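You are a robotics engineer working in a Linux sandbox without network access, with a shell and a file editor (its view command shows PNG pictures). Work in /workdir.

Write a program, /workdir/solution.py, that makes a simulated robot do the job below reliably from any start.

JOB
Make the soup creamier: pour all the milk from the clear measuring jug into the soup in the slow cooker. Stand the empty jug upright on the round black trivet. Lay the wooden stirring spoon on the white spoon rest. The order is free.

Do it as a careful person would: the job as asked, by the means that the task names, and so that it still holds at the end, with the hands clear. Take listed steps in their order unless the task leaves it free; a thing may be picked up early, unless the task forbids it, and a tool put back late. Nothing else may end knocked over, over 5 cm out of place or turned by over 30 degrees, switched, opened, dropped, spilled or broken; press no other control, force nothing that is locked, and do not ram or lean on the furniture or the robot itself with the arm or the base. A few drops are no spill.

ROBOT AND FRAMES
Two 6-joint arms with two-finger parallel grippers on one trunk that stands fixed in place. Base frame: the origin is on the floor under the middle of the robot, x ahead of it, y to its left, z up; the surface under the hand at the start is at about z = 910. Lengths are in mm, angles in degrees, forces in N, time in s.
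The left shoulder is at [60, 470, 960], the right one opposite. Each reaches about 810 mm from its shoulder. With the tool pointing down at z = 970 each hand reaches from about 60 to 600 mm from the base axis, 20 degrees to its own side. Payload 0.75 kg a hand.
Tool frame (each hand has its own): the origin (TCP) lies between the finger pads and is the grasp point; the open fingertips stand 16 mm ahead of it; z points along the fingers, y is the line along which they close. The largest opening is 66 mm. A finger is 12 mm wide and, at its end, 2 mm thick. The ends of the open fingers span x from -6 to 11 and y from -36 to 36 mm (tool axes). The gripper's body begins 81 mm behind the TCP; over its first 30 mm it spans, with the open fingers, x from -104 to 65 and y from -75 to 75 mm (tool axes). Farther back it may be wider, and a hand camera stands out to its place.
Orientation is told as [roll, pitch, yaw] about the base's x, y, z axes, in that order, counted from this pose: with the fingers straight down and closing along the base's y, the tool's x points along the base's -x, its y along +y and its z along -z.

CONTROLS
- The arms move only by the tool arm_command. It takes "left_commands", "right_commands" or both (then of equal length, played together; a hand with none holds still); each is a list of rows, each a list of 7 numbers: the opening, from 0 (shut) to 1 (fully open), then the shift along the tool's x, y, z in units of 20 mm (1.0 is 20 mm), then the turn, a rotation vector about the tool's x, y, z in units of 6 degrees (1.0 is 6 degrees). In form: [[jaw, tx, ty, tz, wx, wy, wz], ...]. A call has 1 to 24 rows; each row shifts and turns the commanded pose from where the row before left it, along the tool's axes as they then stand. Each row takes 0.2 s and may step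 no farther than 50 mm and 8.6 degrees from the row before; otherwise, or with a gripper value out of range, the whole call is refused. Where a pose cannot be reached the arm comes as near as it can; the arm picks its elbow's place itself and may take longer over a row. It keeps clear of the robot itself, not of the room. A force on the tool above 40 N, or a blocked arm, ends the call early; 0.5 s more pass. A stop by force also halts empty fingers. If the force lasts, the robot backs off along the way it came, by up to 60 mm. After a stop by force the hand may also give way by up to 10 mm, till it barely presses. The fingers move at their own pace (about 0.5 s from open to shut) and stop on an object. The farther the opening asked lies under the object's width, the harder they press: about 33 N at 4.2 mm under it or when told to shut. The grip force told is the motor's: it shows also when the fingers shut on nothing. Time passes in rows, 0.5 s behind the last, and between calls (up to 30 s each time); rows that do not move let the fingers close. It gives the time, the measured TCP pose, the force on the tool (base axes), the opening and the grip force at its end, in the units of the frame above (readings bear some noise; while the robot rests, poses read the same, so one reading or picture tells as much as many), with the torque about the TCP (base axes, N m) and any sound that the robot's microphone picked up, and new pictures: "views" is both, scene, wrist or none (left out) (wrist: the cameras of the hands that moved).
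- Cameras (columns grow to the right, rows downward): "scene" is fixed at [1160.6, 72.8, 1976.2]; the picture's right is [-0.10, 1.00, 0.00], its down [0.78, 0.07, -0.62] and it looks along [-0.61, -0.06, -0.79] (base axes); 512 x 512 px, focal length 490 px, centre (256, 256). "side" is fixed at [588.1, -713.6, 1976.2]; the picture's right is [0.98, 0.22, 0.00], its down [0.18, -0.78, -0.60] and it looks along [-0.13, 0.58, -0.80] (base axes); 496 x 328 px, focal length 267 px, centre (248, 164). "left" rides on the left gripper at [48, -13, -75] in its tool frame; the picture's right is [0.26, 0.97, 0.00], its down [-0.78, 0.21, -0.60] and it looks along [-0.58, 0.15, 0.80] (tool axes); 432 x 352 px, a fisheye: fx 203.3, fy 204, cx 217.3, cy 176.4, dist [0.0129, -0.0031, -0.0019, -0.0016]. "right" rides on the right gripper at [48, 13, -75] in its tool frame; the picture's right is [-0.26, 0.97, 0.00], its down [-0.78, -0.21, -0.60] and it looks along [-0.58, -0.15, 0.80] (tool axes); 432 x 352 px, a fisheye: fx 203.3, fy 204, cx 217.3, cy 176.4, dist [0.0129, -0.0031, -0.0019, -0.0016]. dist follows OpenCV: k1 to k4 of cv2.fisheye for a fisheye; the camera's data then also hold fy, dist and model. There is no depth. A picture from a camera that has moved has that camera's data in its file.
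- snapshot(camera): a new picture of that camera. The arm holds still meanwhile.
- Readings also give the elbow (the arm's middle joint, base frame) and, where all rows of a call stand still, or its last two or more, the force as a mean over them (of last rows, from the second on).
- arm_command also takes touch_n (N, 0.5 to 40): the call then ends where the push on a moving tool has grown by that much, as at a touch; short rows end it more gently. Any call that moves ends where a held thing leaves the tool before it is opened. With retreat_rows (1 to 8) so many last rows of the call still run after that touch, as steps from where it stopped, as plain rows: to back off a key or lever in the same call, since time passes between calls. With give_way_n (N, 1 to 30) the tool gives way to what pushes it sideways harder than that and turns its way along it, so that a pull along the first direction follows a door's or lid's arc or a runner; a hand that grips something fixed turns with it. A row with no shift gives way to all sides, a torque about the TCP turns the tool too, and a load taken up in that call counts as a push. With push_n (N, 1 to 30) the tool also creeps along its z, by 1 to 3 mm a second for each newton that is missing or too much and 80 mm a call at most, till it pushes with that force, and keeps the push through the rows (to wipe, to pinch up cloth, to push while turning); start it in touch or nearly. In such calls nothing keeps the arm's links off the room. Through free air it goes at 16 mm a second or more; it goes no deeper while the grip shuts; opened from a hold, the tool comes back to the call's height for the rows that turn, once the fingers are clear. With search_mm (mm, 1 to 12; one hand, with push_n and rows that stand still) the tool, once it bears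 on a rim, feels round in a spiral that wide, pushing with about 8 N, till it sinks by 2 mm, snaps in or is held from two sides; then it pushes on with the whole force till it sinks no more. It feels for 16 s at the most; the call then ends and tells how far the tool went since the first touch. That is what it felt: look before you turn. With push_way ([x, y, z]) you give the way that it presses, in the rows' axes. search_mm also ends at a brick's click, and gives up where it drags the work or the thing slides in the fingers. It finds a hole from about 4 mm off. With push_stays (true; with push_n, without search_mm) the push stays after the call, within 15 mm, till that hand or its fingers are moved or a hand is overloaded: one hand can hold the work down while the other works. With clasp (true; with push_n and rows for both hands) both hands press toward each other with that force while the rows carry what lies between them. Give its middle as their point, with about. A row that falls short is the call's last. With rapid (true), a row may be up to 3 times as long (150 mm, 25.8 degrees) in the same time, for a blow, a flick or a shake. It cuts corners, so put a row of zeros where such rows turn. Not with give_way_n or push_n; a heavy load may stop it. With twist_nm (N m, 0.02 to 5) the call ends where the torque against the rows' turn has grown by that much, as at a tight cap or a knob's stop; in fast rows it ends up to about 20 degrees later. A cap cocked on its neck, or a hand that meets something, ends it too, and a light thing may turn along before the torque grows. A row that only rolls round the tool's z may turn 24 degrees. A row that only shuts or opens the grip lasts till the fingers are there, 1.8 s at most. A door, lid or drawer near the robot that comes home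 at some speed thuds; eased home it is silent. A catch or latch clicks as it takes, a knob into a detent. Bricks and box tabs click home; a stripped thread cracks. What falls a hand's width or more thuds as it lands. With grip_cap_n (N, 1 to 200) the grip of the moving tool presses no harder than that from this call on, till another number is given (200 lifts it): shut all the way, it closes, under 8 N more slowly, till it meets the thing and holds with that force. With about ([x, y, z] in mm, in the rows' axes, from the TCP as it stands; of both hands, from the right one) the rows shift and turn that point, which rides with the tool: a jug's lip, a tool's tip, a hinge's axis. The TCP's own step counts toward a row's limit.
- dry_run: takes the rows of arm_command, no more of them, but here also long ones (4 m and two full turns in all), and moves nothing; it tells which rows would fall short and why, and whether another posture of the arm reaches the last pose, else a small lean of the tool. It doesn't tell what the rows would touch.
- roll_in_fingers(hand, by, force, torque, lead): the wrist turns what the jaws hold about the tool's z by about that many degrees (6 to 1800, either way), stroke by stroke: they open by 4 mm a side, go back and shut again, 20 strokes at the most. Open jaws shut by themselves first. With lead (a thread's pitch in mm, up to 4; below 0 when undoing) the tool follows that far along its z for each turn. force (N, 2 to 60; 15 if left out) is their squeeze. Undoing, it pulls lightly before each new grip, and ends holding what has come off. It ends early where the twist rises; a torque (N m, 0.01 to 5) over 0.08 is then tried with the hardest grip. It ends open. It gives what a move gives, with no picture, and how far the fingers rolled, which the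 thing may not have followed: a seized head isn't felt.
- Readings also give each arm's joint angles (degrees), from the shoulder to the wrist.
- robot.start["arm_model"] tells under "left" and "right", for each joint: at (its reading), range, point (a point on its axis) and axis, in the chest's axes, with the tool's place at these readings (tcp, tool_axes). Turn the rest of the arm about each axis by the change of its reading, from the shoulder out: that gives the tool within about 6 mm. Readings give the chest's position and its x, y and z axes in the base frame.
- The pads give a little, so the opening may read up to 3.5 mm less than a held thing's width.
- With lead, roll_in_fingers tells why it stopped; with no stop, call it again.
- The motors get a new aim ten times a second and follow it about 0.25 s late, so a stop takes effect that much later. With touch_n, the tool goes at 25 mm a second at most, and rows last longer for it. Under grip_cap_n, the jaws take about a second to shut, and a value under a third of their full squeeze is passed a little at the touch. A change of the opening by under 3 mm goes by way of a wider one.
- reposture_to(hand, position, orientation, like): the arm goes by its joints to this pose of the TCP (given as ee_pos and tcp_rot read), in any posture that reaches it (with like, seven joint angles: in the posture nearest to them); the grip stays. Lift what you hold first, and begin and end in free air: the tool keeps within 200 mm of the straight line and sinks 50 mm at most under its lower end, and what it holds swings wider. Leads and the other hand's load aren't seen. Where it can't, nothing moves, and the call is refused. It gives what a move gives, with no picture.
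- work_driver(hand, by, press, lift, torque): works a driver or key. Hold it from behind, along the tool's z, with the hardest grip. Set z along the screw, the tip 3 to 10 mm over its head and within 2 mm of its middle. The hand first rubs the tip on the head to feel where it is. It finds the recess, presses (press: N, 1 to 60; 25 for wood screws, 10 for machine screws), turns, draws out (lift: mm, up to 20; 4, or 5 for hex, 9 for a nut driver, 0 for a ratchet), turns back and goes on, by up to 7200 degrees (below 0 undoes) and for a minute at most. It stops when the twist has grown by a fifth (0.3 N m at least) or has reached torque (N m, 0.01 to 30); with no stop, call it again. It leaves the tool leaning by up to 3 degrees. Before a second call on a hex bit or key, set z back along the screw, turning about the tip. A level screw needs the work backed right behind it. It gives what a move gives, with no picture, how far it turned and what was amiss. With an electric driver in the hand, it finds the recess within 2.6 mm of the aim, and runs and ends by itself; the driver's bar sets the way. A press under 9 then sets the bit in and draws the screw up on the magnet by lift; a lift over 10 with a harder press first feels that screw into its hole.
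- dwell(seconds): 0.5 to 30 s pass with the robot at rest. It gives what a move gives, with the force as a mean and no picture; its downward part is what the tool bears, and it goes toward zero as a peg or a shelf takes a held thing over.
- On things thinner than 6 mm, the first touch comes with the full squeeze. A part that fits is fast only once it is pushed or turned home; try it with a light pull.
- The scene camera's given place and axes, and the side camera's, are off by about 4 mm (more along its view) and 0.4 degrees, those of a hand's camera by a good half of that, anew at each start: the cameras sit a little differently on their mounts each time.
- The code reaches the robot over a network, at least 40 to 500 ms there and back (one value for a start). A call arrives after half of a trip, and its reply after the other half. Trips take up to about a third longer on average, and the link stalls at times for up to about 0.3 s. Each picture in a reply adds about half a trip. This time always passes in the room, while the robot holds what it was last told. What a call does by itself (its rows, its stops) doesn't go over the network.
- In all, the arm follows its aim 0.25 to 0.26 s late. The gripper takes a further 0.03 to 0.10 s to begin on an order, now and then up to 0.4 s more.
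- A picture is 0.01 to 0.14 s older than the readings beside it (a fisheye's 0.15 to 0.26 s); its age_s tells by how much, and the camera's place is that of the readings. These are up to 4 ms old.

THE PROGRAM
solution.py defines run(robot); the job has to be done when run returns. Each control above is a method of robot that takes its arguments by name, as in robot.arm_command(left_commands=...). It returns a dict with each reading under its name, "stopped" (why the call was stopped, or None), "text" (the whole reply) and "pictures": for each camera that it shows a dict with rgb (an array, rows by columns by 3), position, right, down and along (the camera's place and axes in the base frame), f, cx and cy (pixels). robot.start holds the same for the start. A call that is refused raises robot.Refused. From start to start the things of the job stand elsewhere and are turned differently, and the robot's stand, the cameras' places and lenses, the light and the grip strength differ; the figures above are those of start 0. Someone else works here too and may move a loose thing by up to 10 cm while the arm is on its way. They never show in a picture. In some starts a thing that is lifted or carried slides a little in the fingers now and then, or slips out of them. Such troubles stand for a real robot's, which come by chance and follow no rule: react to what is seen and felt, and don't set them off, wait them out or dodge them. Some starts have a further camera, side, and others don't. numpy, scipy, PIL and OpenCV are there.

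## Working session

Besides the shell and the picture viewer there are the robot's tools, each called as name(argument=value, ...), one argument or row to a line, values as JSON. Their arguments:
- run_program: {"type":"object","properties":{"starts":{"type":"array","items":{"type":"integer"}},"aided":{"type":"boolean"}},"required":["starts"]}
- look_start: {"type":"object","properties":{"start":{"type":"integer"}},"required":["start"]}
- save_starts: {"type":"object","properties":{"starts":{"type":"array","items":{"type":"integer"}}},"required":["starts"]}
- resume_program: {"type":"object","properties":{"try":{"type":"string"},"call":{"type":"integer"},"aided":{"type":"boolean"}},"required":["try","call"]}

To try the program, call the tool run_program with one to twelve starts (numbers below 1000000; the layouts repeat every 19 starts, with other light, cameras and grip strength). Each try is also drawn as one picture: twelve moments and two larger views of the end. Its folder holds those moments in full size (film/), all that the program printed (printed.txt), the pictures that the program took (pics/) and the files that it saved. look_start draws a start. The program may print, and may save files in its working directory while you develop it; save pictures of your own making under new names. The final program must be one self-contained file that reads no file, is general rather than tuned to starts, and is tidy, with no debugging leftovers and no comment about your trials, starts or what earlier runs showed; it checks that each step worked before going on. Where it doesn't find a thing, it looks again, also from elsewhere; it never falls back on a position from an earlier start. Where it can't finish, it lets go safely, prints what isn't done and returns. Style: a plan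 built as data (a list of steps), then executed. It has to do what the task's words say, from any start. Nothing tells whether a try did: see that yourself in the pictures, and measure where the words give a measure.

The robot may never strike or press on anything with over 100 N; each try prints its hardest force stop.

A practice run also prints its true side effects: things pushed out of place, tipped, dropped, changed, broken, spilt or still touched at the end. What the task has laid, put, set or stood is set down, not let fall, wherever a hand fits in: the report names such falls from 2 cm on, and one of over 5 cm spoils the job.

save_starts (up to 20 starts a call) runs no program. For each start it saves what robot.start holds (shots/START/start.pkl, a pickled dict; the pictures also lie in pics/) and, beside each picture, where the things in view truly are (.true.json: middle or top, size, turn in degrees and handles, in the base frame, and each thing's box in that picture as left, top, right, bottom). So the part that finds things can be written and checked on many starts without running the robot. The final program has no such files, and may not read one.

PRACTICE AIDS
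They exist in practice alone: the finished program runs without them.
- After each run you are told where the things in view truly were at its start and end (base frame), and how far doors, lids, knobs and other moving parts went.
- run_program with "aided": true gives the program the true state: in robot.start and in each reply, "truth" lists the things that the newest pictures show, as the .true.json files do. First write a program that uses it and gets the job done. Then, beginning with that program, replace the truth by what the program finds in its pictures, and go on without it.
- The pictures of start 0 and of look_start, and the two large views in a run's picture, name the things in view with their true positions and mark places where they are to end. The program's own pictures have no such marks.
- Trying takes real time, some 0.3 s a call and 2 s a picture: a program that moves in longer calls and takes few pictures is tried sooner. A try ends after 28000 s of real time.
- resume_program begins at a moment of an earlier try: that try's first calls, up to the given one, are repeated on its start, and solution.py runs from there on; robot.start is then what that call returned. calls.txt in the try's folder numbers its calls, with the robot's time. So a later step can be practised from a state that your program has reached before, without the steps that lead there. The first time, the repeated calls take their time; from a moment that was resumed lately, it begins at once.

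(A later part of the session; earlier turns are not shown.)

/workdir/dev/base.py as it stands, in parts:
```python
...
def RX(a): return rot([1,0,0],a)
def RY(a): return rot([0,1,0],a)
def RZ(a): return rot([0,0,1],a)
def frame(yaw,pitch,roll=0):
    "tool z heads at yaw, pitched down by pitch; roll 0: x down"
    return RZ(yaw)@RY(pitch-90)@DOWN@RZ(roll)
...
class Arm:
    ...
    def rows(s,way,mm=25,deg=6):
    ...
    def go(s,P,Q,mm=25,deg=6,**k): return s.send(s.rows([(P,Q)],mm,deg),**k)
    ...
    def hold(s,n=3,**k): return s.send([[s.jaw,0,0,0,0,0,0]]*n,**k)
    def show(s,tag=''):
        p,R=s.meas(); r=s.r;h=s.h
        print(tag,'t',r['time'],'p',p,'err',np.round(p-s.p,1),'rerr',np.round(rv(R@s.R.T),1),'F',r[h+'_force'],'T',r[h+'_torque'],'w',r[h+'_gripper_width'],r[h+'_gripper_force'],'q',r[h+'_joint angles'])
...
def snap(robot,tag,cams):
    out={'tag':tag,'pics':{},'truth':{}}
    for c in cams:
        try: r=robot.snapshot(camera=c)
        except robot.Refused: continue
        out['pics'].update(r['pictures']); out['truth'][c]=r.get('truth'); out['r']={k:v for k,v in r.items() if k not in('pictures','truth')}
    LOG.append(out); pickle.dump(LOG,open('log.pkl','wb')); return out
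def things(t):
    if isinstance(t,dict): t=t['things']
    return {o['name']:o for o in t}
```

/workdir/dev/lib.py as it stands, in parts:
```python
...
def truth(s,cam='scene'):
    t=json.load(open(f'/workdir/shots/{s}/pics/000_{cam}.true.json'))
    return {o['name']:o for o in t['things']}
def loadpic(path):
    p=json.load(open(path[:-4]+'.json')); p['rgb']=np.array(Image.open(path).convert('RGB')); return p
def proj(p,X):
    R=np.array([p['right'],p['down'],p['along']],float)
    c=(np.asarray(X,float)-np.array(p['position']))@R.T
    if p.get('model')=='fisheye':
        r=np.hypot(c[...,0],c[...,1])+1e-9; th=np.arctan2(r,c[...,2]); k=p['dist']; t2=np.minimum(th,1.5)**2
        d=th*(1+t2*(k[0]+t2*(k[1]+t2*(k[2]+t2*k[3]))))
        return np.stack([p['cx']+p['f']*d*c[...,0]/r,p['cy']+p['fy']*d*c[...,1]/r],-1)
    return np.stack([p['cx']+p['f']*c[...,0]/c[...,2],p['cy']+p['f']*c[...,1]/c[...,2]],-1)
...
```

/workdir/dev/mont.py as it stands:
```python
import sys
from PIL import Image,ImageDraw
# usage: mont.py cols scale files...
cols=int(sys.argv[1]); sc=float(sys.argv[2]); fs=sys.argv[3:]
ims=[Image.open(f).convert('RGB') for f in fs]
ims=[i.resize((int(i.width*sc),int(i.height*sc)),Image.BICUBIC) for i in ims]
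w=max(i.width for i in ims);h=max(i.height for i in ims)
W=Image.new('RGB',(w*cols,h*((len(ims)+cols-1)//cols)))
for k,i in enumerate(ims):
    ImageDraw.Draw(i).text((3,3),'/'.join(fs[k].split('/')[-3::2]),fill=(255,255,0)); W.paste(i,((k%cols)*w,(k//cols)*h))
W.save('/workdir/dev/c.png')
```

View /workdir/dev/c.png

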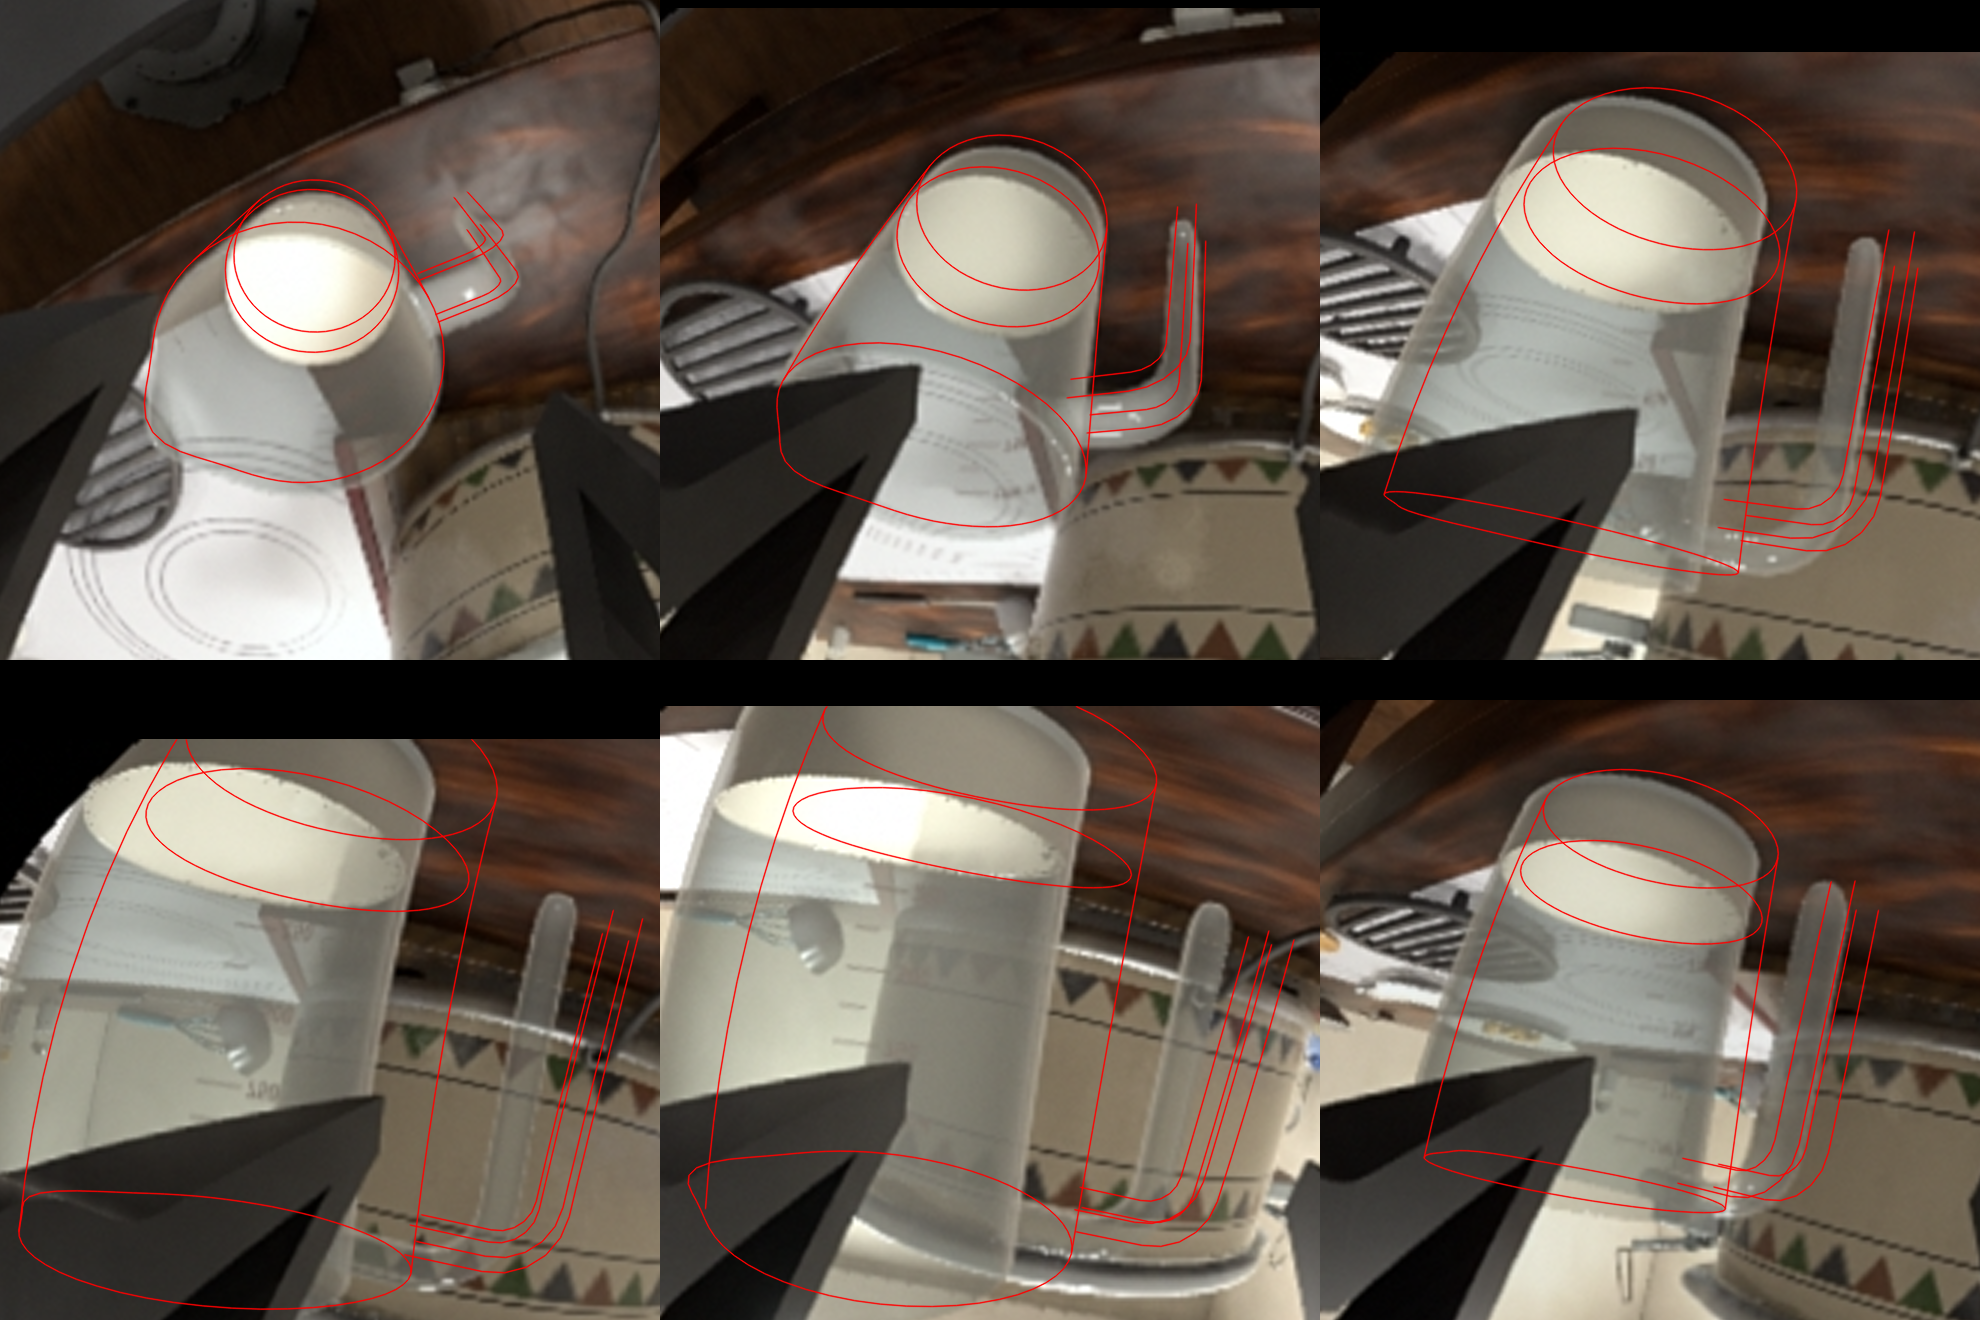

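```bash
cd /workdir/dev; cat > jugfit1.py <<'E'
from lib import *
from scipy.optimize import least_squares
import sys
P0=dict(r0=49,r1=60,h=145,zm=30,rm=49,hu=93,hl=93,ht=9,hw=20,zb=38,zt=135,zt0=135,sp=14,sw=0.35,rc=15)
def curves(P,cam):
    a=np.radians(np.arange(0,361,6.))
    circ=lambda r,z,a=a:np.c_[r*np.cos(a),r*np.sin(a),a*0+z]
    sp=P['sp']*np.exp(-((a-np.pi)/P['sw'])**2)
    b=np.arctan2(cam[1],cam[0]); d=np.hypot(cam[0],cam[1]); rc=P['r0']+(P['r1']-P['r0'])*cam[2]/P['h']
    half=np.arccos(np.clip(rc/d,-1,1))
    C=[circ(P['r0'],1,b+half*np.linspace(-1,1,25)),circ(P['r1']+sp,P['h']),circ(P['rm'],P['zm'])]
    t=np.linspace(0,1,16)
    for s in(-1,1):
        g=b+s*half; r=P['r0']+(P['r1']-P['r0'])*t
        C.append(np.c_[r*np.cos(g),r*np.sin(g),t*P['h']][:11])
    g=np.linspace(0,np.pi/2,6)[1:]
    pts=np.r_[np.c_[P['hl']+t*(P['hu']-P['hl']),P['zb']+t*(P['zt']-P['rc']-P['zb'])],np.c_[P['hu']-P['rc']+P['rc']*np.cos(g),P['zt']-P['rc']+P['rc']*np.sin(g)],np.linspace([P['hu']-P['rc'],P['zt']],[62,P['zt0']],5)[1:]]
    X=np.c_[pts[:,0],pts[:,0]*0,pts[:,1]]; T=np.gradient(X,axis=0); T/=np.linalg.norm(T,axis=1)[:,None]
    n=np.cross(T,X-cam); n/=np.linalg.norm(n,axis=1)[:,None]; U=np.cross([0,1,0],T)
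    nu=(n*U).sum(1); nw=n[:,1]
    off=n*P['ht']/2+np.outer(np.tanh(nw*5)*(P['hw']-P['ht'])/2,[0,1,0])
    C+= [X+off,X-off]
    tip=X[0]-[0,0,P['ht']/2]; C.append(np.array([tip-[1,0,0],tip,tip+[1,0,0]])+[0,np.sign(cam[1])*(P['hw']-P['ht'])/2*0.5,0])
    return C
def moved(p,d):
    q=dict(p); R=Rot.from_rotvec(np.radians(d[3:])).as_matrix()
    for k in('right','down','along'): q[k]=R@np.array(p[k])
    q['position']=np.array(p['position'])+d[:3]; return q
def points(p,P,c,yaw):
    R=Rot.from_euler('z',yaw,degrees=True).as_matrix()
    U=[proj(p,C@R.T+c) for C in curves(P,R.T@(np.array(p['position'])-c))]
    return U
def normals(U):
    N=[]
    for u in U:
        t=np.gradient(u,axis=0); t/=np.linalg.norm(t,axis=1)[:,None]+1e-9; N.append(t[:,::-1]*[1,-1])
    return np.vstack(N)
def search(im,u,n,rng):
    s=np.arange(-rng-1,rng+1.01,0.5); t=n[:,::-1]*[1,-1]; pr=0
    for k in(-1.5,0,1.5):
        q=(u[:,None]+t[:,None]*k+n[:,None]*s[None,:,None]).astype(np.float32)
        pr=pr+cv2.remap(im,q[...,0],q[...,1],cv2.INTER_LINEAR,borderMode=cv2.BORDER_REPLICATE)/3
    g=np.linalg.norm(pr[:,2:]-pr[:,:-2],axis=2); s=s[1:-1]
    pk=(g[:,1:-1]>g[:,:-2])&(g[:,1:-1]>=g[:,2:]); gi=g[:,1:-1]; 
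    sc=pk*np.minimum(gi,15)*np.exp(-0.5*(s[1:-1]/(0.6*rng))**2); i=sc.argmax(1); r=np.arange(len(u))
    a,b,c=g[r,i],g[r,i+1],g[r,i+2]; d=s[i+1]+0.25*np.clip((a-c)/(a-2*b+c-1e-9),-1,1)
    dark=pr.max(2).min(1)<45
    ok=(sc.max(1)>3)&(u[:,0]>2)&(u[:,1]>2)&(u[:,0]<im.shape[1]-2)&(u[:,1]<im.shape[0]-2)
    return d,ok*np.minimum(b,15)/15
def draw(p,P,c,yaw,S=3,r=330):
    im=cv2.resize(p['rgb'],None,fx=S,fy=S,interpolation=cv2.INTER_CUBIC); al=[]
    for uv in points(p,P,c,yaw):
        uv=(uv+0.5)*S-.5; al.append(uv)
        for a in uv: cv2.circle(im,tuple(np.int32(a*8)),10,(255,0,0),-1,cv2.LINE_AA,3)
    al=np.vstack(al); m=((al.min(0)+al.max(0))/2).astype(int)
    return np.array(Image.fromarray(im).crop((m[0]-r,m[1]-r,m[0]+r,m[1]+r)))
def coarse(p,P,c,yaw,rng=30):
    im=cv2.GaussianBlur(p['rgb'].astype(np.float32),(0,0),1.3)
    gx=cv2.Sobel(im,-1,1,0)/8;gy=cv2.Sobel(im,-1,0,1)/8; best=(-1,None)
    for a in np.arange(-8,8.1,.7):
        for b in np.arange(-8,8.1,.7):
            d=np.r_[0,0,0,a*np.array(p['right'])+b*np.array(p['down'])]
            U=points(moved(p,d),P,c,yaw); n=normals(U); u=np.vstack(U).astype(np.float32)[None]
            g=cv2.remap(gx,u[...,0],u[...,1],1)[0]*n[:,:1]+cv2.remap(gy,u[...,0],u[...,1],1)[0]*n[:,1:]
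            sc=np.minimum(np.linalg.norm(g,axis=1),10).sum()
            if sc>best[0]: best=(sc,d)
    return best[1]
if __name__=='__main__':
    pics=[loadpic(f'../runs/002_start0/pics/{n:03d}_left.png') for n in(10,13,15,17,28,32)]
    c=np.array([380,152,910.]); keys=[k for k in P0 if k!='h']
    x=np.r_[[P0[k] for k in keys],np.concatenate([coarse(p,P0,c,90) for p in pics])]; x0=np.r_[x[:len(keys)],np.zeros(6*len(pics))]
    sig=np.r_[[0.2 if k=='sw' else 5 for k in keys],np.tile([8,8,8,4,4,4],len(pics))]
    un=lambda x:({**P0,**dict(zip(keys,x))},[moved(p,x[len(keys)+6*i:][:6]) for i,p in enumerate(pics)])
    ims=[cv2.GaussianBlur(p['rgb'].astype(np.float32),(0,0),0.7) for p in pics]
    for rng in(7,6,5,4,3,3,2,2,2):
        P,Q=un(x); tg=[]
        for q,im in zip(Q,ims):
            U=points(q,P,c,90); n=normals(U); u=np.vstack(U); d,w=search(im,u,n,rng); tg.append((u+n*d[:,None],n,w))
        def res(x):
            P,Q=un(x); return np.concatenate([((np.vstack(points(q,P,c,90))-t)*n).sum(1)*w/(rng/4) for q,(t,n,w) in zip(Q,tg)]+[(x-x0)/sig])
        x=least_squares(res,x,loss='cauchy',max_nfev=6).x
    P,Q=un(x); print({k:round(float(v),1) for k,v in P.items()}); print(np.round(x[len(keys):].reshape(-1,6),1))
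    o=[draw(q,P,c,90) for q in Q]
    Image.fromarray(np.vstack([np.hstack(o[:3]),np.hstack(o[3:])])).save('c.png')
E
time python3 jugfit1.py
```

```text
{'r0': 50.2, 'r1': 59.9, 'h': 145.0, 'zm': 28.2, 'rm': 49.4, 'hu': 96.3, 'hl': 93.0, 'ht': 10.5, 'hw': 21.6, 'zb': 32.8, 'zt': 133.6, 'zt0': 133.2, 'sp': 12.1, 'sw': 0.3, 'rc': 19.3}
[[  3.2   2.6  -2.5   0.1   1.5  -0.1]
 [  2.6   0.6  -1.2  -0.3   1.8   1. ]
 [  5.3   4.3  -3.   -0.1   1.8   1.8]
 [  5.9   6.4  -3.8   0.    0.7   3.4]
 [ -3.8 -12.3   6.1   1.7   6.6  -3.9]
 [  4.    1.9  -3.   -0.8   1.5   1.5]]
real	0m17.877s
user	0m21.472s
sys	0m0.624s
```

View /workdir/dev/c.png

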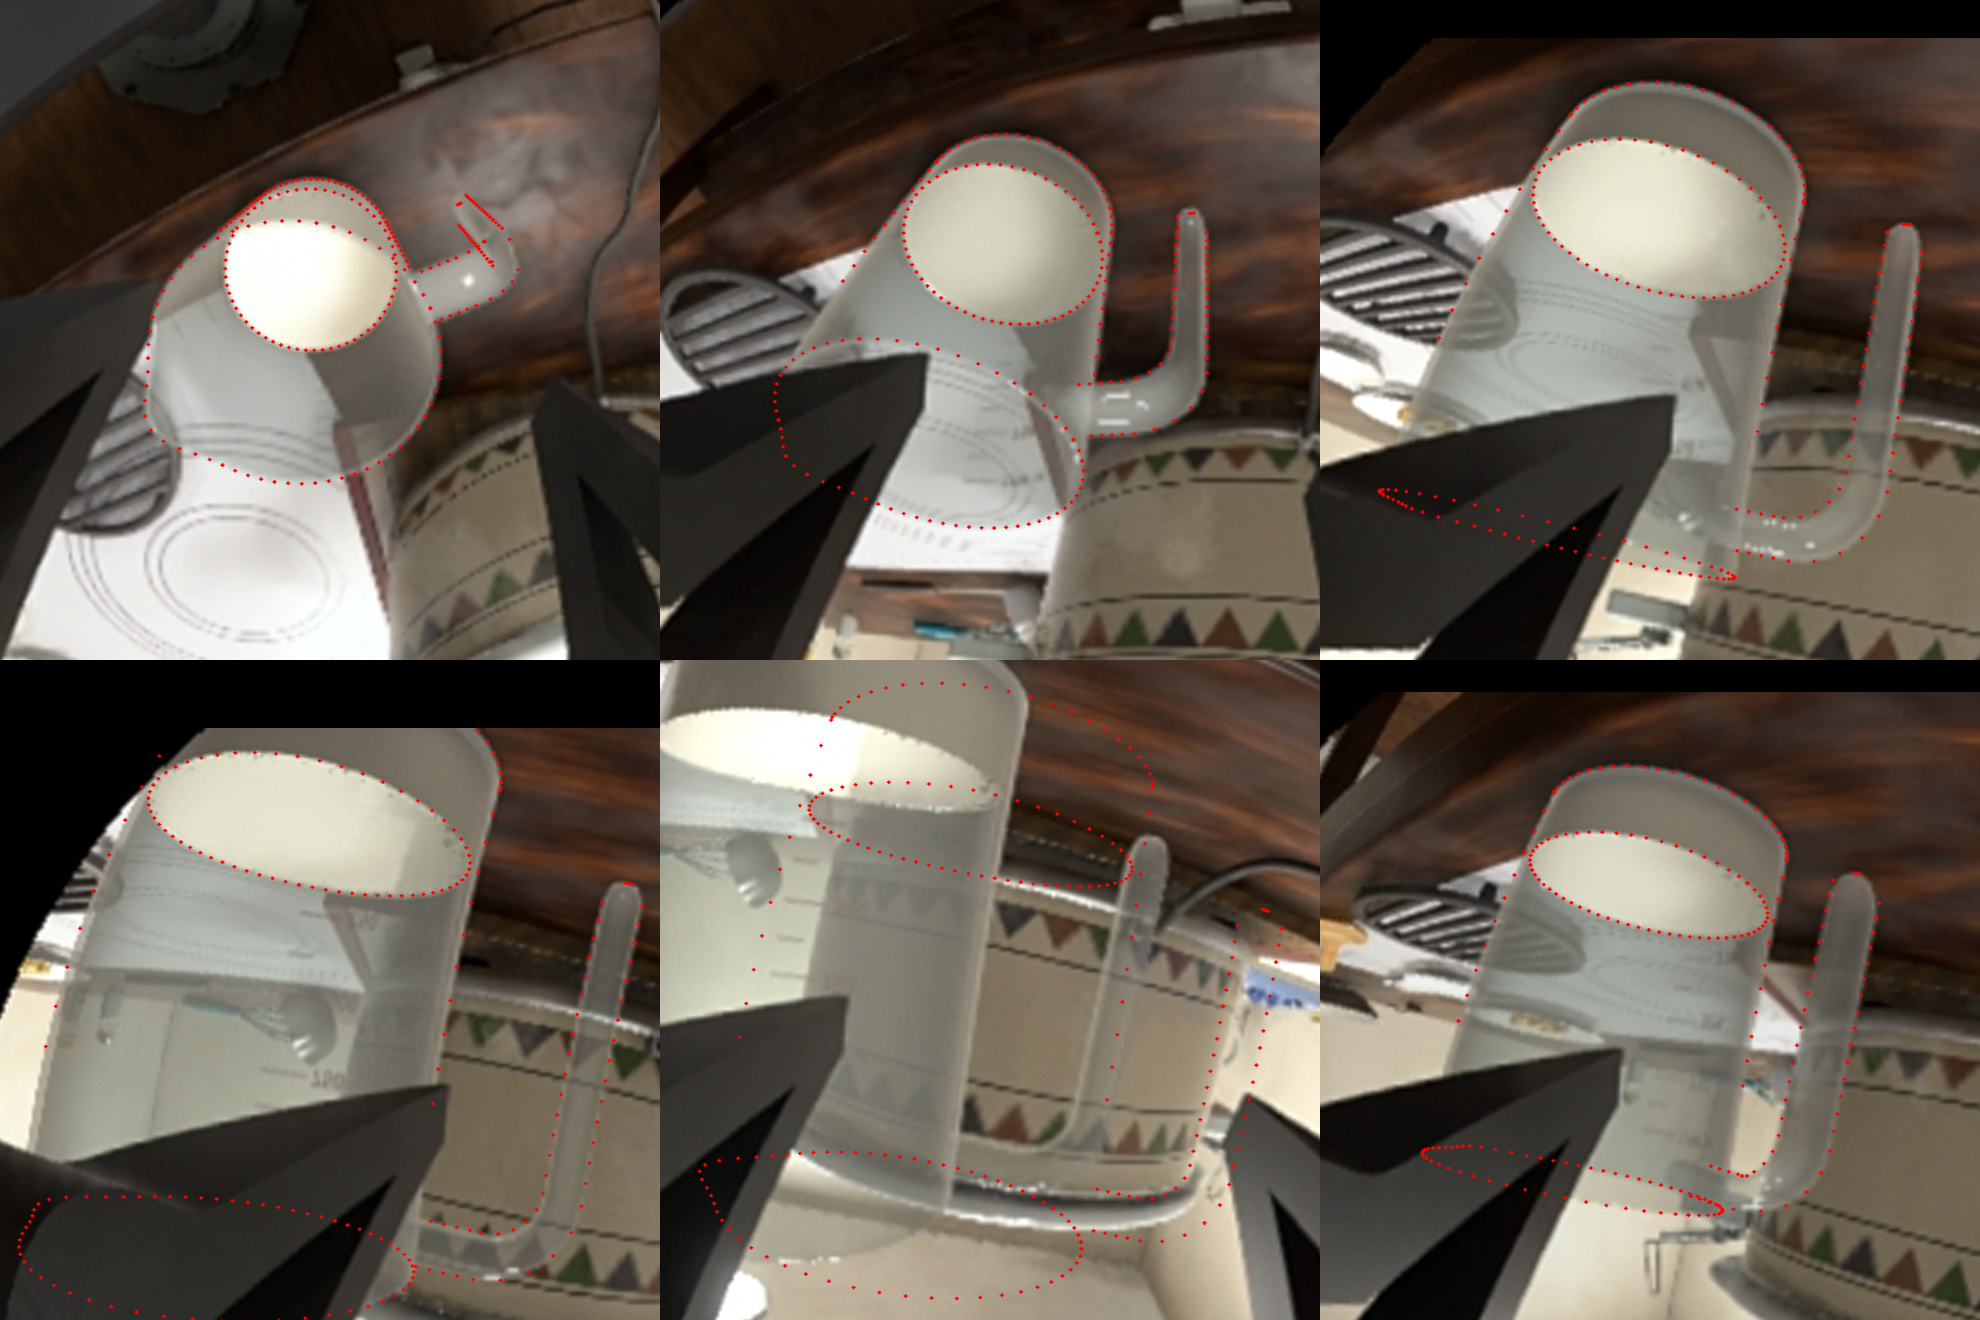

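```bash
cd /workdir/dev; cat > kin.py <<'E'
from base import *
M=np.array([[0,0,1.],[0,1,0],[-1,0,0]])
UP,FO,HA=305.8,300.,199.7
def ik(h,p,R,near=None):
    S=np.array([60,470 if h=='left' else -470,960.]); w=p-HA*R[:,2]-S
    a=np.degrees(np.arctan2(w[1],w[0])); r=np.hypot(w[0],w[1]); d=np.linalg.norm(w)
    c=(UP**2+FO**2-d*d)/(2*UP*FO)
    if abs(c)>1: return None
    inner=np.degrees(np.arccos(c)); q3=191.31-inner
    el=np.degrees(np.arctan2(w[2],r)+np.arccos((UP**2+d*d-FO**2)/(2*UP*d))); q2=90-el-11.31
    W=(RZ(a)@RY(q2+q3-90)).T@R@M.T
    q5=np.degrees(np.arccos(np.clip(W[0,0],-1,1))); q4=np.degrees(np.arctan2(W[1,0],-W[2,0])); q6=np.degrees(np.arctan2(W[0,1],W[0,2]))
    A=np.array([a,q2,q3,q4,q5,q6]); B=np.array([a,q2,q3,q4+180,-q5,q6+180])
    if near is None: return A
    for X in(A,B): X[[3,5]]=near[[3,5]]+(X[[3,5]]-near[[3,5]]+180)%360-180
    return A if abs(A-near).sum()<abs(B-near).sum() else B
def fk(h,q):
    S=np.array([60,470 if h=='left' else -470,960.])
    E=S+RZ(q[0])@RY(q[1]+11.31)@[0,0,UP]; F=RZ(q[0])@RY(q[1]+q[2]-90); W=E+F@[FO,0,0]
    R=F@RX(q[3])@RY(q[4])@RX(q[5])@M
    return W+HA*R[:,2],R
def canon(h,q):
    q=np.delete(np.array(q,float),2)
    return q*([-1,1,1,-1,1,-1] if h=='left' else 1)
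E
cat > t2.py <<'E'
from kin import *
from lib import truth
np.set_printoptions(suppress=True,linewidth=200,precision=0)
print(ik('left',np.array([300.9,245.4,1022.3]),frame(0,25)), canon('left',[75.1, -15.4, 0.0, 137.5, -75.4, 65.1, 115.6]))
LIP=np.array([-72,0,145.])
def grasp(side,phi,zg=100): return np.array([95,0,zg]),frame(-90*side,phi)   # in jug frame; x toward handle
def tool(g,pj,Rj): return pj+Rj@g[0],Rj@g[1]
for s in(1,6,3,15,5):
    T=truth(s); J=T['measuring jug']; yaw=J['yaw']; c=np.array(J['centre'])-14*RZ(yaw)[:,0]; c[2]=910; side=1 if yaw>0 else -1
    C=np.array(T['stoneware crock']['centre']); V=np.array(T['trivet']['centre']);V[2]=930
    for phi in(20,35):
        g=grasp(side,phi); p,R=tool(g,c,RZ(yaw))
        print('start',s,'phi',phi,'grasp',ik('left',p,R),'pre',ik('left',p-60*R[:,2],R))
        for off in(0,-30):
          for y in np.arange(-75,31,15):
            o=[]
            for th,z in((0,1300),(55,1205),(80,1170),(110,1160)):
                Rj=RZ(y+90*side)@RY(-th); lip=np.array([C[0]+off,C[1]-off*0.25,z]); q=ik('left',*tool(g,lip-Rj@LIP,Rj)); o.append(q)
            if all(q is not None for q in o): print('   off',off,'y',y,*[q[2:] for q in o])
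E
python3 t2.py
```

```text
[ -75.  -16.  137.   75.   65. -115.] [ -75.  -15.  138.   75.   65. -116.]
start 1 phi 20 grasp [ -44.   -8.  137.  104.   42. -126.] pre [ -54.  -18.  141.   91.   50. -117.]
   off -30 y -15 [ 30. -25.  52.  23.] [28.  9. 44. 49.] [43. 36. 33. 48.] [51. 72. 30. 43.]
   off -30 y 0 [58. -1. 37.  1.] [42. 39. 47. 22.] [39. 59. 49. 30.] [29. 76. 50. 48.]
start 1 phi 35 grasp [-40. -10. 128.  68.  35. -90.] pre [-48. -20. 130.  60.  45. -83.]
start 6 phi 20 grasp [ -64.    1.  126.   88.   58. -122.] pre [ -75.   -5.  128.   81.   67. -119.]
   off 0 y -15 [ 43. -10.  43.  10.] [25. 27. 49. 34.] [29. 48. 46. 40.] [26. 69. 45. 53.]
   off -30 y -30 [ 22. -30.  58.  27.] [31. -0. 43. 57.] [48. 26. 28. 57.] [59. 72. 23. 41.]
   off -30 y -15 [ 57. -12.  38.  12.] [46. 31. 42. 28.] [48. 56. 42. 31.] [46. 79. 44. 40.]
start 6 phi 35 grasp [-60.  -2. 119.  66.  51. -99.] pre [-69.  -9. 120.  61.  61. -96.]
start 3 phi 20 grasp [ -65.  -20.  148.   88.   58. -123.] pre [ -82.  -27.  148.   77.   73. -118.]
   off 0 y -30 [ 37. -43.  59.  41.] [ 49. -20.  38.  75.] [65.  1. 21. 80.] [78. 76. 12. 35.]
   off 0 y -15 [ 64. -30.  41.  31.] [61. 16. 33. 42.] [67. 50. 30. 34.] [71. 85. 34. 29.]
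   off 0 y 0 [78.  1. 32. -1.] [66. 48. 44. 11.] [64. 69. 49. 18.] [59. 87. 54. 33.]
   off 0 y 15 [ 85.  39.  40. -41.] [65. 65. 62. -4.] [55. 78. 68. 14.] [34. 89. 71. 42.]
   off -30 y -30 [ 52. -47.  56.  47.] [ 60. -23.  35.  78.] [73. -0. 19. 81.] [85. 82. 13. 29.]
   off -30 y -15 [ 72. -34.  40.  35.] [70. 16. 31. 42.] [75. 53. 29. 30.] [79. 88. 35. 26.]
   off -30 y 0 [85. -1. 31.  2.] [74. 49. 43. 10.] [73. 71. 49. 15.] [68. 90. 55. 29.]
   off -30 y 15 [ 91.  38.  40. -40.] [73. 66. 62. -6.] [65. 79. 69. 11.] [50. 91. 72. 36.]
start 3 phi 35 grasp [-59. -23. 140.  65.  50. -97.] pre [-72. -31. 138.  59.  66. -94.]
   off 0 y -15 [ 36. -17.  69.  18.] [43. 32. 56. 31.] [55. 63. 51. 25.] [64. 96. 52. 22.]
   off 0 y 0 [58.  0. 59. -0.] [45. 50. 68. 15.] [46. 73. 69. 21.] [44. 95. 69. 32.]
   off -30 y -15 [ 51. -19.  64.  21.] [55. 33. 53. 29.] [65. 65. 50. 22.] [73. 98. 54. 19.]
   off -30 y 0 [67. -1. 57.  1.] [56. 52. 66. 12.] [58. 75. 69. 16.] [57. 97. 71. 27.]
   off -30 y 15 [ 75.  22.  60. -25.] [52. 64. 83.  2.] [43. 82. 87. 18.] [24. 99. 83. 43.]
start 15 phi 20 grasp [ -72.    7.  118.   90.   53. -119.] pre [ -80.    0.  122.   84.   61. -117.]
   off 0 y -30 [62.  4. 36. -4.] [ 49. -39.  44. -21.] [ 48. -61.  46. -27.] [ 43. -80.  48. -41.]
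   off 0 y -15 [ 39.  29.  49. -28.] [ 39.  -8.  40. -50.] [ 51. -36.  30. -47.] [ 59. -76.  29. -38.]
   off -30 y -45 [ 80. -31.  37.  33.] [ 61. -61.  58.  -0.] [ 52. -75.  64. -16.] [ 31. -86.  66. -44.]
   off -30 y -30 [71.  7. 34. -7.] [ 61. -41.  41. -18.] [ 60. -64.  44. -22.] [ 57. -85.  49. -34.]
   off -30 y -15 [ 53.  33.  46. -33.] [ 53.  -7.  35. -50.] [ 62. -40.  27. -43.] [ 69. -82.  29. -32.]
start 15 phi 35 grasp [-68.   4. 111.  65.  48. -95.] pre [-75.  -3. 113.  61.  56. -92.]
   off -30 y -30 [48.  4. 62. -4.] [ 36. -45.  67. -21.] [ 41. -69.  65. -24.] [ 42. -93.  64. -33.]
start 5 phi 20 grasp [ -79.   33.   77.   73.   76. -106.] pre [ -86.   31.   77.   71.   83. -106.]
   off 0 y -45 [69. -6. 34.  6.] [ 54. -47.  47. -13.] [ 50. -66.  51. -22.] [ 41. -82.  54. -41.]
   off 0 y -30 [ 53.  25.  43. -25.] [ 48. -18.  38. -40.] [ 55. -47.  33. -37.] [ 59. -80.  35. -36.]
   off -30 y -60 [ 84. -39.  40.  41.] [ 63. -65.  63.   3.] [ 52. -77.  69. -15.] [ 27. -88.  71. -46.]
   off -30 y -45 [76. -2. 32.  2.] [ 64. -48.  44. -11.] [ 62. -69.  49. -18.] [ 56. -87.  54. -34.]
   off -30 y -30 [ 62.  29.  41. -30.] [ 59. -17.  34. -41.] [ 65. -50.  31. -34.] [ 69. -84.  34. -30.]
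   off -30 y -15 [ 33.  42.  59. -39.] [ 46.  18.  39. -73.] [ 62.  -2.  21. -78.] [ 76. -74.  13. -36.]
start 5 phi 35 grasp [-76.  31.  71.  57.  75. -94.] pre [-82.  28.  69.  56.  82. -93.]
   off -30 y -45 [56. -1. 59.  1.] [ 41. -50.  69. -16.] [ 42. -72.  70. -22.] [ 39. -95.  69. -34.]
   off -30 y -30 [ 32.  16.  70. -17.] [ 39. -32.  58. -32.] [ 53. -62.  51. -26.] [ 61. -95.  52. -23.]
```

```bash
cd /workdir; cat > dev/e2.py <<'E'
def run(robot):
    T=things(robot.start['truth'])
    L=Arm(robot,'left'); Rr=Arm(robot,'right')
    for x,y in((330,296),(330,340),(330,380),(380,340),(300,296),(300,200)):
        for phi in(0,10,20,30,40):
            R=frame(0,phi); p=np.array([x,y,1010.]); way=[([330,280,1158],frame(0,80)),(p-60*R[:,2]+[0,0,60],R),(p-60*R[:,2],R),(p,R)]
            r=robot.dry_run(left_commands=L.rows(way,4000,700))
            print(x,y,phi,np.round(ik('left',p-60*R[:,2],R)),np.round(ik('left',p,R)),r['text'][:230])
    s=np.array(T['wooden spoon']['centre']); c=np.array(T['spoon rest']['centre'])
    def look(tag,p,R):
        Rr.go(np.array(p,float),R); Rr.hold(2); Rr.show(tag); snap(robot,tag,['right'])
    look('s1',[s[0]-20,s[1],1100],frame(0,90))
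    look('s2',[s[0],s[1],1020],frame(90,90))
    look('s3',[s[0],s[1],970],frame(90,90))
    look('s4',[s[0],s[1],1020],frame(-90,90))
    look('s5',[s[0],s[1],970],frame(-90,90))
    look('r1',[c[0]+20,c[1],1030],frame(0,90))
    look('r2',[c[0]-40,c[1],1010],frame(0,60))
    look('r3',[c[0]-80,c[1],1000],frame(0,35))
    look('r4',[c[0],c[1]+20,1030],frame(90,90))
    look('r5',[c[0],c[1]-20,1030],frame(-90,90))
    look('f',[450,-400,1250],frame(0,20))
    for j in(.75,.5,.25,0):
        Rr.jaw=j; Rr.hold(4); Rr.show('jaw'); snap(robot,'jaw%.2f'%j,['right'])
E
cat dev/base.py <(grep -v "^from base" dev/kin.py) dev/e2.py > solution.py
```

```text
(no output)
```

run_program(
  starts=[2],
  aided=true,
)

```text
start 2: the program ran to its end; ended at 71 s after 73 calls; force stops 0; side effects: none; picture: runs/003_start2/film.png
truly, at the start (base frame, mm): measuring jug middle [380.0, 165.0, 983.0], turned 90.0 degrees; stoneware crock middle [650.0, 250.0, 1055.0], turned 76.0 degrees; trivet middle [420.0, -80.0, 920.0], turned 90.0 degrees; wooden spoon middle [399.0, -350.0, 917.0], turned 90.0 degrees; spoon rest middle [508.0, -420.0, 925.0], turned -98.0 degrees; pepper shaker middle [360.0, -580.0, 954.0], turned 130.0 degrees; carrot piece middle [590.0, 351.0, 1094.0], turned 76.0 degrees; potato chunk middle [583.0, 311.0, 1093.0], turned 76.0 degrees; potato chunk middle [593.0, 349.0, 1072.0], turned 76.0 degrees; potato chunk middle [592.0, 311.0, 1072.0], turned 76.0 degrees; carrot piece middle [574.0, 273.0, 1093.0], turned 76.0 degrees; beef chunk middle [597.0, 345.0, 1041.0], turned 76.0 degrees; beef crumble middle [600.0, 313.0, 1094.0], turned 76.0 degrees; potato chunk middle [591.0, 311.0, 1040.0], turned 76.0 degrees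; melting cheese piece middle [626.0, 348.0, 1097.0], turned 76.0 degrees; potato chunk middle [589.0, 275.0, 1072.0], turned 76.0 degrees
truly, at the end (base frame, mm): measuring jug middle [380.0, 165.0, 983.0], turned 90.0 degrees; stoneware crock middle [650.0, 250.0, 1055.0], turned 76.0 degrees; trivet middle [420.0, -80.0, 920.0], turned 90.0 degrees; wooden spoon middle [399.0, -350.0, 917.0], turned 90.0 degrees; spoon rest middle [508.0, -420.0, 925.0], turned -98.0 degrees; carrot piece middle [590.0, 351.0, 1094.0], turned 76.0 degrees; potato chunk middle [583.0, 311.0, 1093.0], turned 76.0 degrees; potato chunk middle [593.0, 349.0, 1072.0], turned 76.0 degrees; potato chunk middle [592.0, 311.0, 1072.0], turned 76.0 degrees; carrot piece middle [574.0, 273.0, 1093.0], turned 76.0 degrees; beef chunk middle [597.0, 345.0, 1041.0], turned 76.0 degrees; beef crumble middle [600.0, 313.0, 1094.0], turned 76.0 degrees; pepper shaker middle [360.0, -580.0, 954.0], turned 130.0 degrees; potato chunk middle [591.0, 311.0, 1040.0], turned 76.0 degrees; melting cheese piece middle [626.0, 348.0, 1097.0], turned 76.0 degrees; potato chunk middle [589.0, 275.0, 1072.0], turned 76.0 degrees
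.4, -3.1, 0.0, 85.3, -0.3, 98.3, 20.1]
s2 t 15.2 p [ 398.7 -349.6 1024.5] err [-0.3  0.4  4.5] rerr [-0.1 -0.3  0.1] F [1.4, 1.0, 6.4] T [-0.24, 0.39, -0.05] w 66.0 0.0 q [19.7, 0.2, 0.0, 96.6, -0.2, 82.9, -70.5]
s3 t 18.0 p [ 400.3 -350.2  973.9] err [ 1.3 -0.2  3.9] rerr [-0.1 -0.3  0.2] F [1.9, 1.8, 6.1] T [-0.23, 0.37, -0.03] w 66.0 0.0 q [19.5, 2.4, 0.0, 103.8, -0.2, 73.5, -70.6]
s4 t 26.9 p [ 399.4 -349.9 1010. ] err [  0.4   0.1 -10. ] rerr [-0.6  1.5  0.4] F [0.6, 0.9, -8.3] T [0.06, -0.4, 0.04] w 66.0 0.0 q [19.6, 1.9, 0.0, 97.3, -0.1, 82.3, 109.1]
s5 t 29.5 p [ 401.  -349.6  975.6] err [2.  0.4 5.6] rerr [ 0.  -0.3  0.2] F [0.0, -1.1, 5.4] T [-0.21, 0.34, 0.04] w 66.0 0.0 q [19.5, 2.4, 0.0, 103.5, -0.1, 73.8, 109.3]
r1 t 34.7 p [ 528.3 -418.9 1031.2] err [0.3 1.1 1.2] rerr [-0.2  0.2  0. ] F [-19.2, -1.6, -8.8] T [0.14, -0.38, -0.04] w 66.0 0.0 q [6.3, 23.1, 0.0, 63.5, -0.2, 93.7, 6.2]
r2 t 37.9 p [ 469.3 -421.1 1004.5] err [ 1.3 -1.1 -5.5] rerr [-0.2  1.6 -0.1] F [15.1, 1.3, 2.1] T [-0.02, 0.44, -0.03] w 66.0 0.0 q [8.9, -5.5, 0.0, 111.8, -6.1, 45.8, 12.1]
r3 t 41.2 p [ 430.2 -421.4  997.7] err [ 2.2 -1.4 -2.3] rerr [-0.3  0.8 -0.4] F [12.3, 2.3, 1.8] T [-0.14, 0.21, -0.37] w 66.0 0.0 q [13.6, -20.1, 0.0, 139.5, -58.4, 13.6, 65.7]
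r4 t 47.1 p [ 508.4 -402.7 1032. ] err [ 0.4 -2.7  2. ] rerr [-0.   0.  -0.5] F [-13.5, -2.8, -4.7] T [0.12, -0.24, -0.04] w 66.0 0.1 q [8.6, 18.9, 0.0, 69.7, -0.1, 91.4, -81.0]
r5 t 56.0 p [ 509.9 -439.  1026.2] err [ 1.9  1.  -3.8] rerr [-0.3  0.7  0.5] F [-5.3, 1.5, -4.3] T [0.02, -0.19, 0.01] w 66.0 0.2 q [4.0, 18.9, 0.0, 70.9, -0.2, 91.0, 93.4]
f t 62.3 p [ 451.8 -397.9 1246.2] err [ 1.8  2.1 -3.8] rerr [-0.4  0.7 -0. ] F [6.1, 4.6, 3.5] T [-0.08, 0.08, -0.12] w 66.0 0.1 q [19.5, -25.7, 0.0, 104.0, -30.8, 37.7, 32.1]
jaw t 64.3 p [ 451.7 -398.4 1246.3] err [ 1.7  1.6 -3.7] rerr [-0.6  0.7 -0.1] F [7.4, 2.5, 3.3] T [0.01, -0.03, -0.05] w 49.9 0.1 q [19.5, -25.7, 0.0, 104.0, -31.1, 37.7, 32.1]
jaw t 66.4 p [ 451.5 -398.5 1246.3] err [ 1.5  1.5 -3.7] rerr [-0.5  0.6 -0.1] F [7.7, 3.4, 6.7] T [-0.08, 0.36, -0.24] w 32.7 0.1 q [19.4, -25.7, 0.0, 104.1, -31.1, 37.7, 32.2]
jaw t 68.5 p [ 451.4 -398.6 1246.1] err [ 1.4  1.4 -3.9] rerr [-0.3  0.6 -0.1] F [8.3, 5.1, 6.9] T [-0.08, 0.39, -0.23] w 16.2 0.1 q [19.4, -25.8, 0.0, 104.1, -31.1, 37.7, 32.3]
jaw t 70.6 p [ 451.3 -398.9 1246.2] err [ 1.3  1.1 -3.8] rerr [-0.4  0.6 -0.1] F [5.0, 2.2, 1.5] T [0.1, 0.15, -0.06] w 0.1 26.0 q [19.4, -25.8, 0.0, 104.2, -31.2, 37.7, 32.3]
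```

```bash
cd /workdir; head -31 runs/003_start2/printed.txt | sed 's/  */ /g'| cut -c1-260; python3 dev/mont.py 4 1.1 $(ls runs/003_start2/pics/*right.png | tail -n +2)
```

```text
330 296 0 [ -87. -8. 156. 93. 88. -148.] [ -68. -6. 154. 109. 79. -150.] every row is in reach
330 296 10 [ -85. -19. 153. 86. 80. -133.] [ -67. -14. 151. 100. 67. -137.] every row is in reach
330 296 20 [ -82. -27. 148. 77. 73. -118.] [ -65. -20. 148. 88. 58. -123.] every row is in reach
330 296 30 [ -75. -30. 142. 65. 67. -102.] [ -61. -23. 143. 74. 52. -106.] every row is in reach
330 296 40 [-68. -31. 135. 52. 64. -86.] [-56. -24. 137. 57. 49. -88.] every row is in reach
330 340 0 [ -85. -17. 165. 94. 88. -148.] [ -62. -13. 161. 115. 76. -152.] every row is in reach
330 340 10 [ -84. -30. 160. 86. 79. -130.] [ -61. -23. 158. 105. 63. -137.] every row is in reach
330 340 20 [ -79. -38. 154. 76. 71. -113.] [ -58. -29. 154. 91. 53. -120.] every row is in reach
330 340 30 [-71. -41. 147. 64. 65. -96.] [ -53. -31. 149. 73. 46. -100.] every row is in reach
330 340 40 [-61. -40. 140. 50. 62. -79.] [-48. -31. 143. 54. 45. -80.] every row is in reach
330 380 0 [ -83. -27. 172. 95. 86. -145.] [ -52. -20. 168. 123. 70. -153.] every row is in reach
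330 380 10 [ -81. -43. 166. 87. 77. -123.] [ -51. -31. 164. 111. 55. -136.] every row is in reach
330 380 20 [ -74. -49. 159. 76. 69. -104.] [ -48. -37. 159. 93. 44. -115.] every row is in reach
330 380 30 [-63. -51. 152. 62. 62. -86.] [-43. -39. 153. 71. 38. -91.] every row is in reach
330 380 40 [-52. -48. 144. 45. 58. -67.] [-38. -38. 146. 48. 39. -67.] every row is in reach
380 340 0 [ -65. -14. 162. 112. 77. -151.] [ -47. -8. 156. 128. 69. -156.] every row is in reach
380 340 10 [ -64. -26. 158. 100. 64. -132.] [ -47. -16. 153. 118. 54. -142.] every row is in reach
380 340 20 [ -60. -33. 152. 85. 55. -112.] [ -44. -21. 149. 102. 42. -124.] every row is in reach
380 340 30 [-54. -35. 144. 67. 49. -91.] [ -41. -23. 143. 79. 36. -100.] every row is in reach
380 340 40 [-47. -33. 136. 48. 49. -70.] [-38. -23. 137. 54. 36. -75.] every row is in reach
300 296 0 [ -96. -8. 156. 84. 93. -148.] [ -77. -7. 156. 101. 83. -149.] every row is in reach
300 296 10 [ -95. -19. 153. 79. 87. -134.] [ -76. -16. 153. 93. 73. -136.] every row is in reach
300 296 20 [ -91. -27. 148. 72. 81. -120.] [ -73. -22. 149. 83. 65. -123.] every row is in reach
300 296 30 [ -85. -32. 142. 63. 76. -106.] [ -69. -26. 145. 71. 59. -108.] every row is in reach
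300 296 40 [-77. -33. 136. 52. 72. -92.] [-63. -27. 140. 56. 56. -92.] every row is in reach
300 200 0 [ -94. 6. 137. 87. 92. -144.] [ -82. 7. 137. 97. 85. -144.] every row is in reach
300 200 10 [ -93. -1. 135. 80. 86. -133.] [ -81. 1. 135. 89. 77. -135.] every row is in reach
300 200 20 [ -91. -7. 131. 73. 80. -122.] [ -79. -4. 132. 80. 69. -124.] every row is in reach
300 200 30 [ -87. -12. 126. 63. 75. -110.] [ -76. -7. 128. 69. 64. -113.] every row is in reach
300 200 40 [-81. -14. 121. 53. 73. -98.] [ -72. -9. 124. 57. 61. -100.] every row is in reach
s1 t 10.0 p [ 377.8 -352.7 1103.7] err [-1.2 -2.7 3.7] rerr [-0.4 0.3 0.2] F [-10.5, -5.5, -6.4] T [-0.17, 0.37, 0.02] w 66.0 0.0 q [20.4, -3.1, 0.0, 85.3, -0.3, 98.3, 20.1]
```

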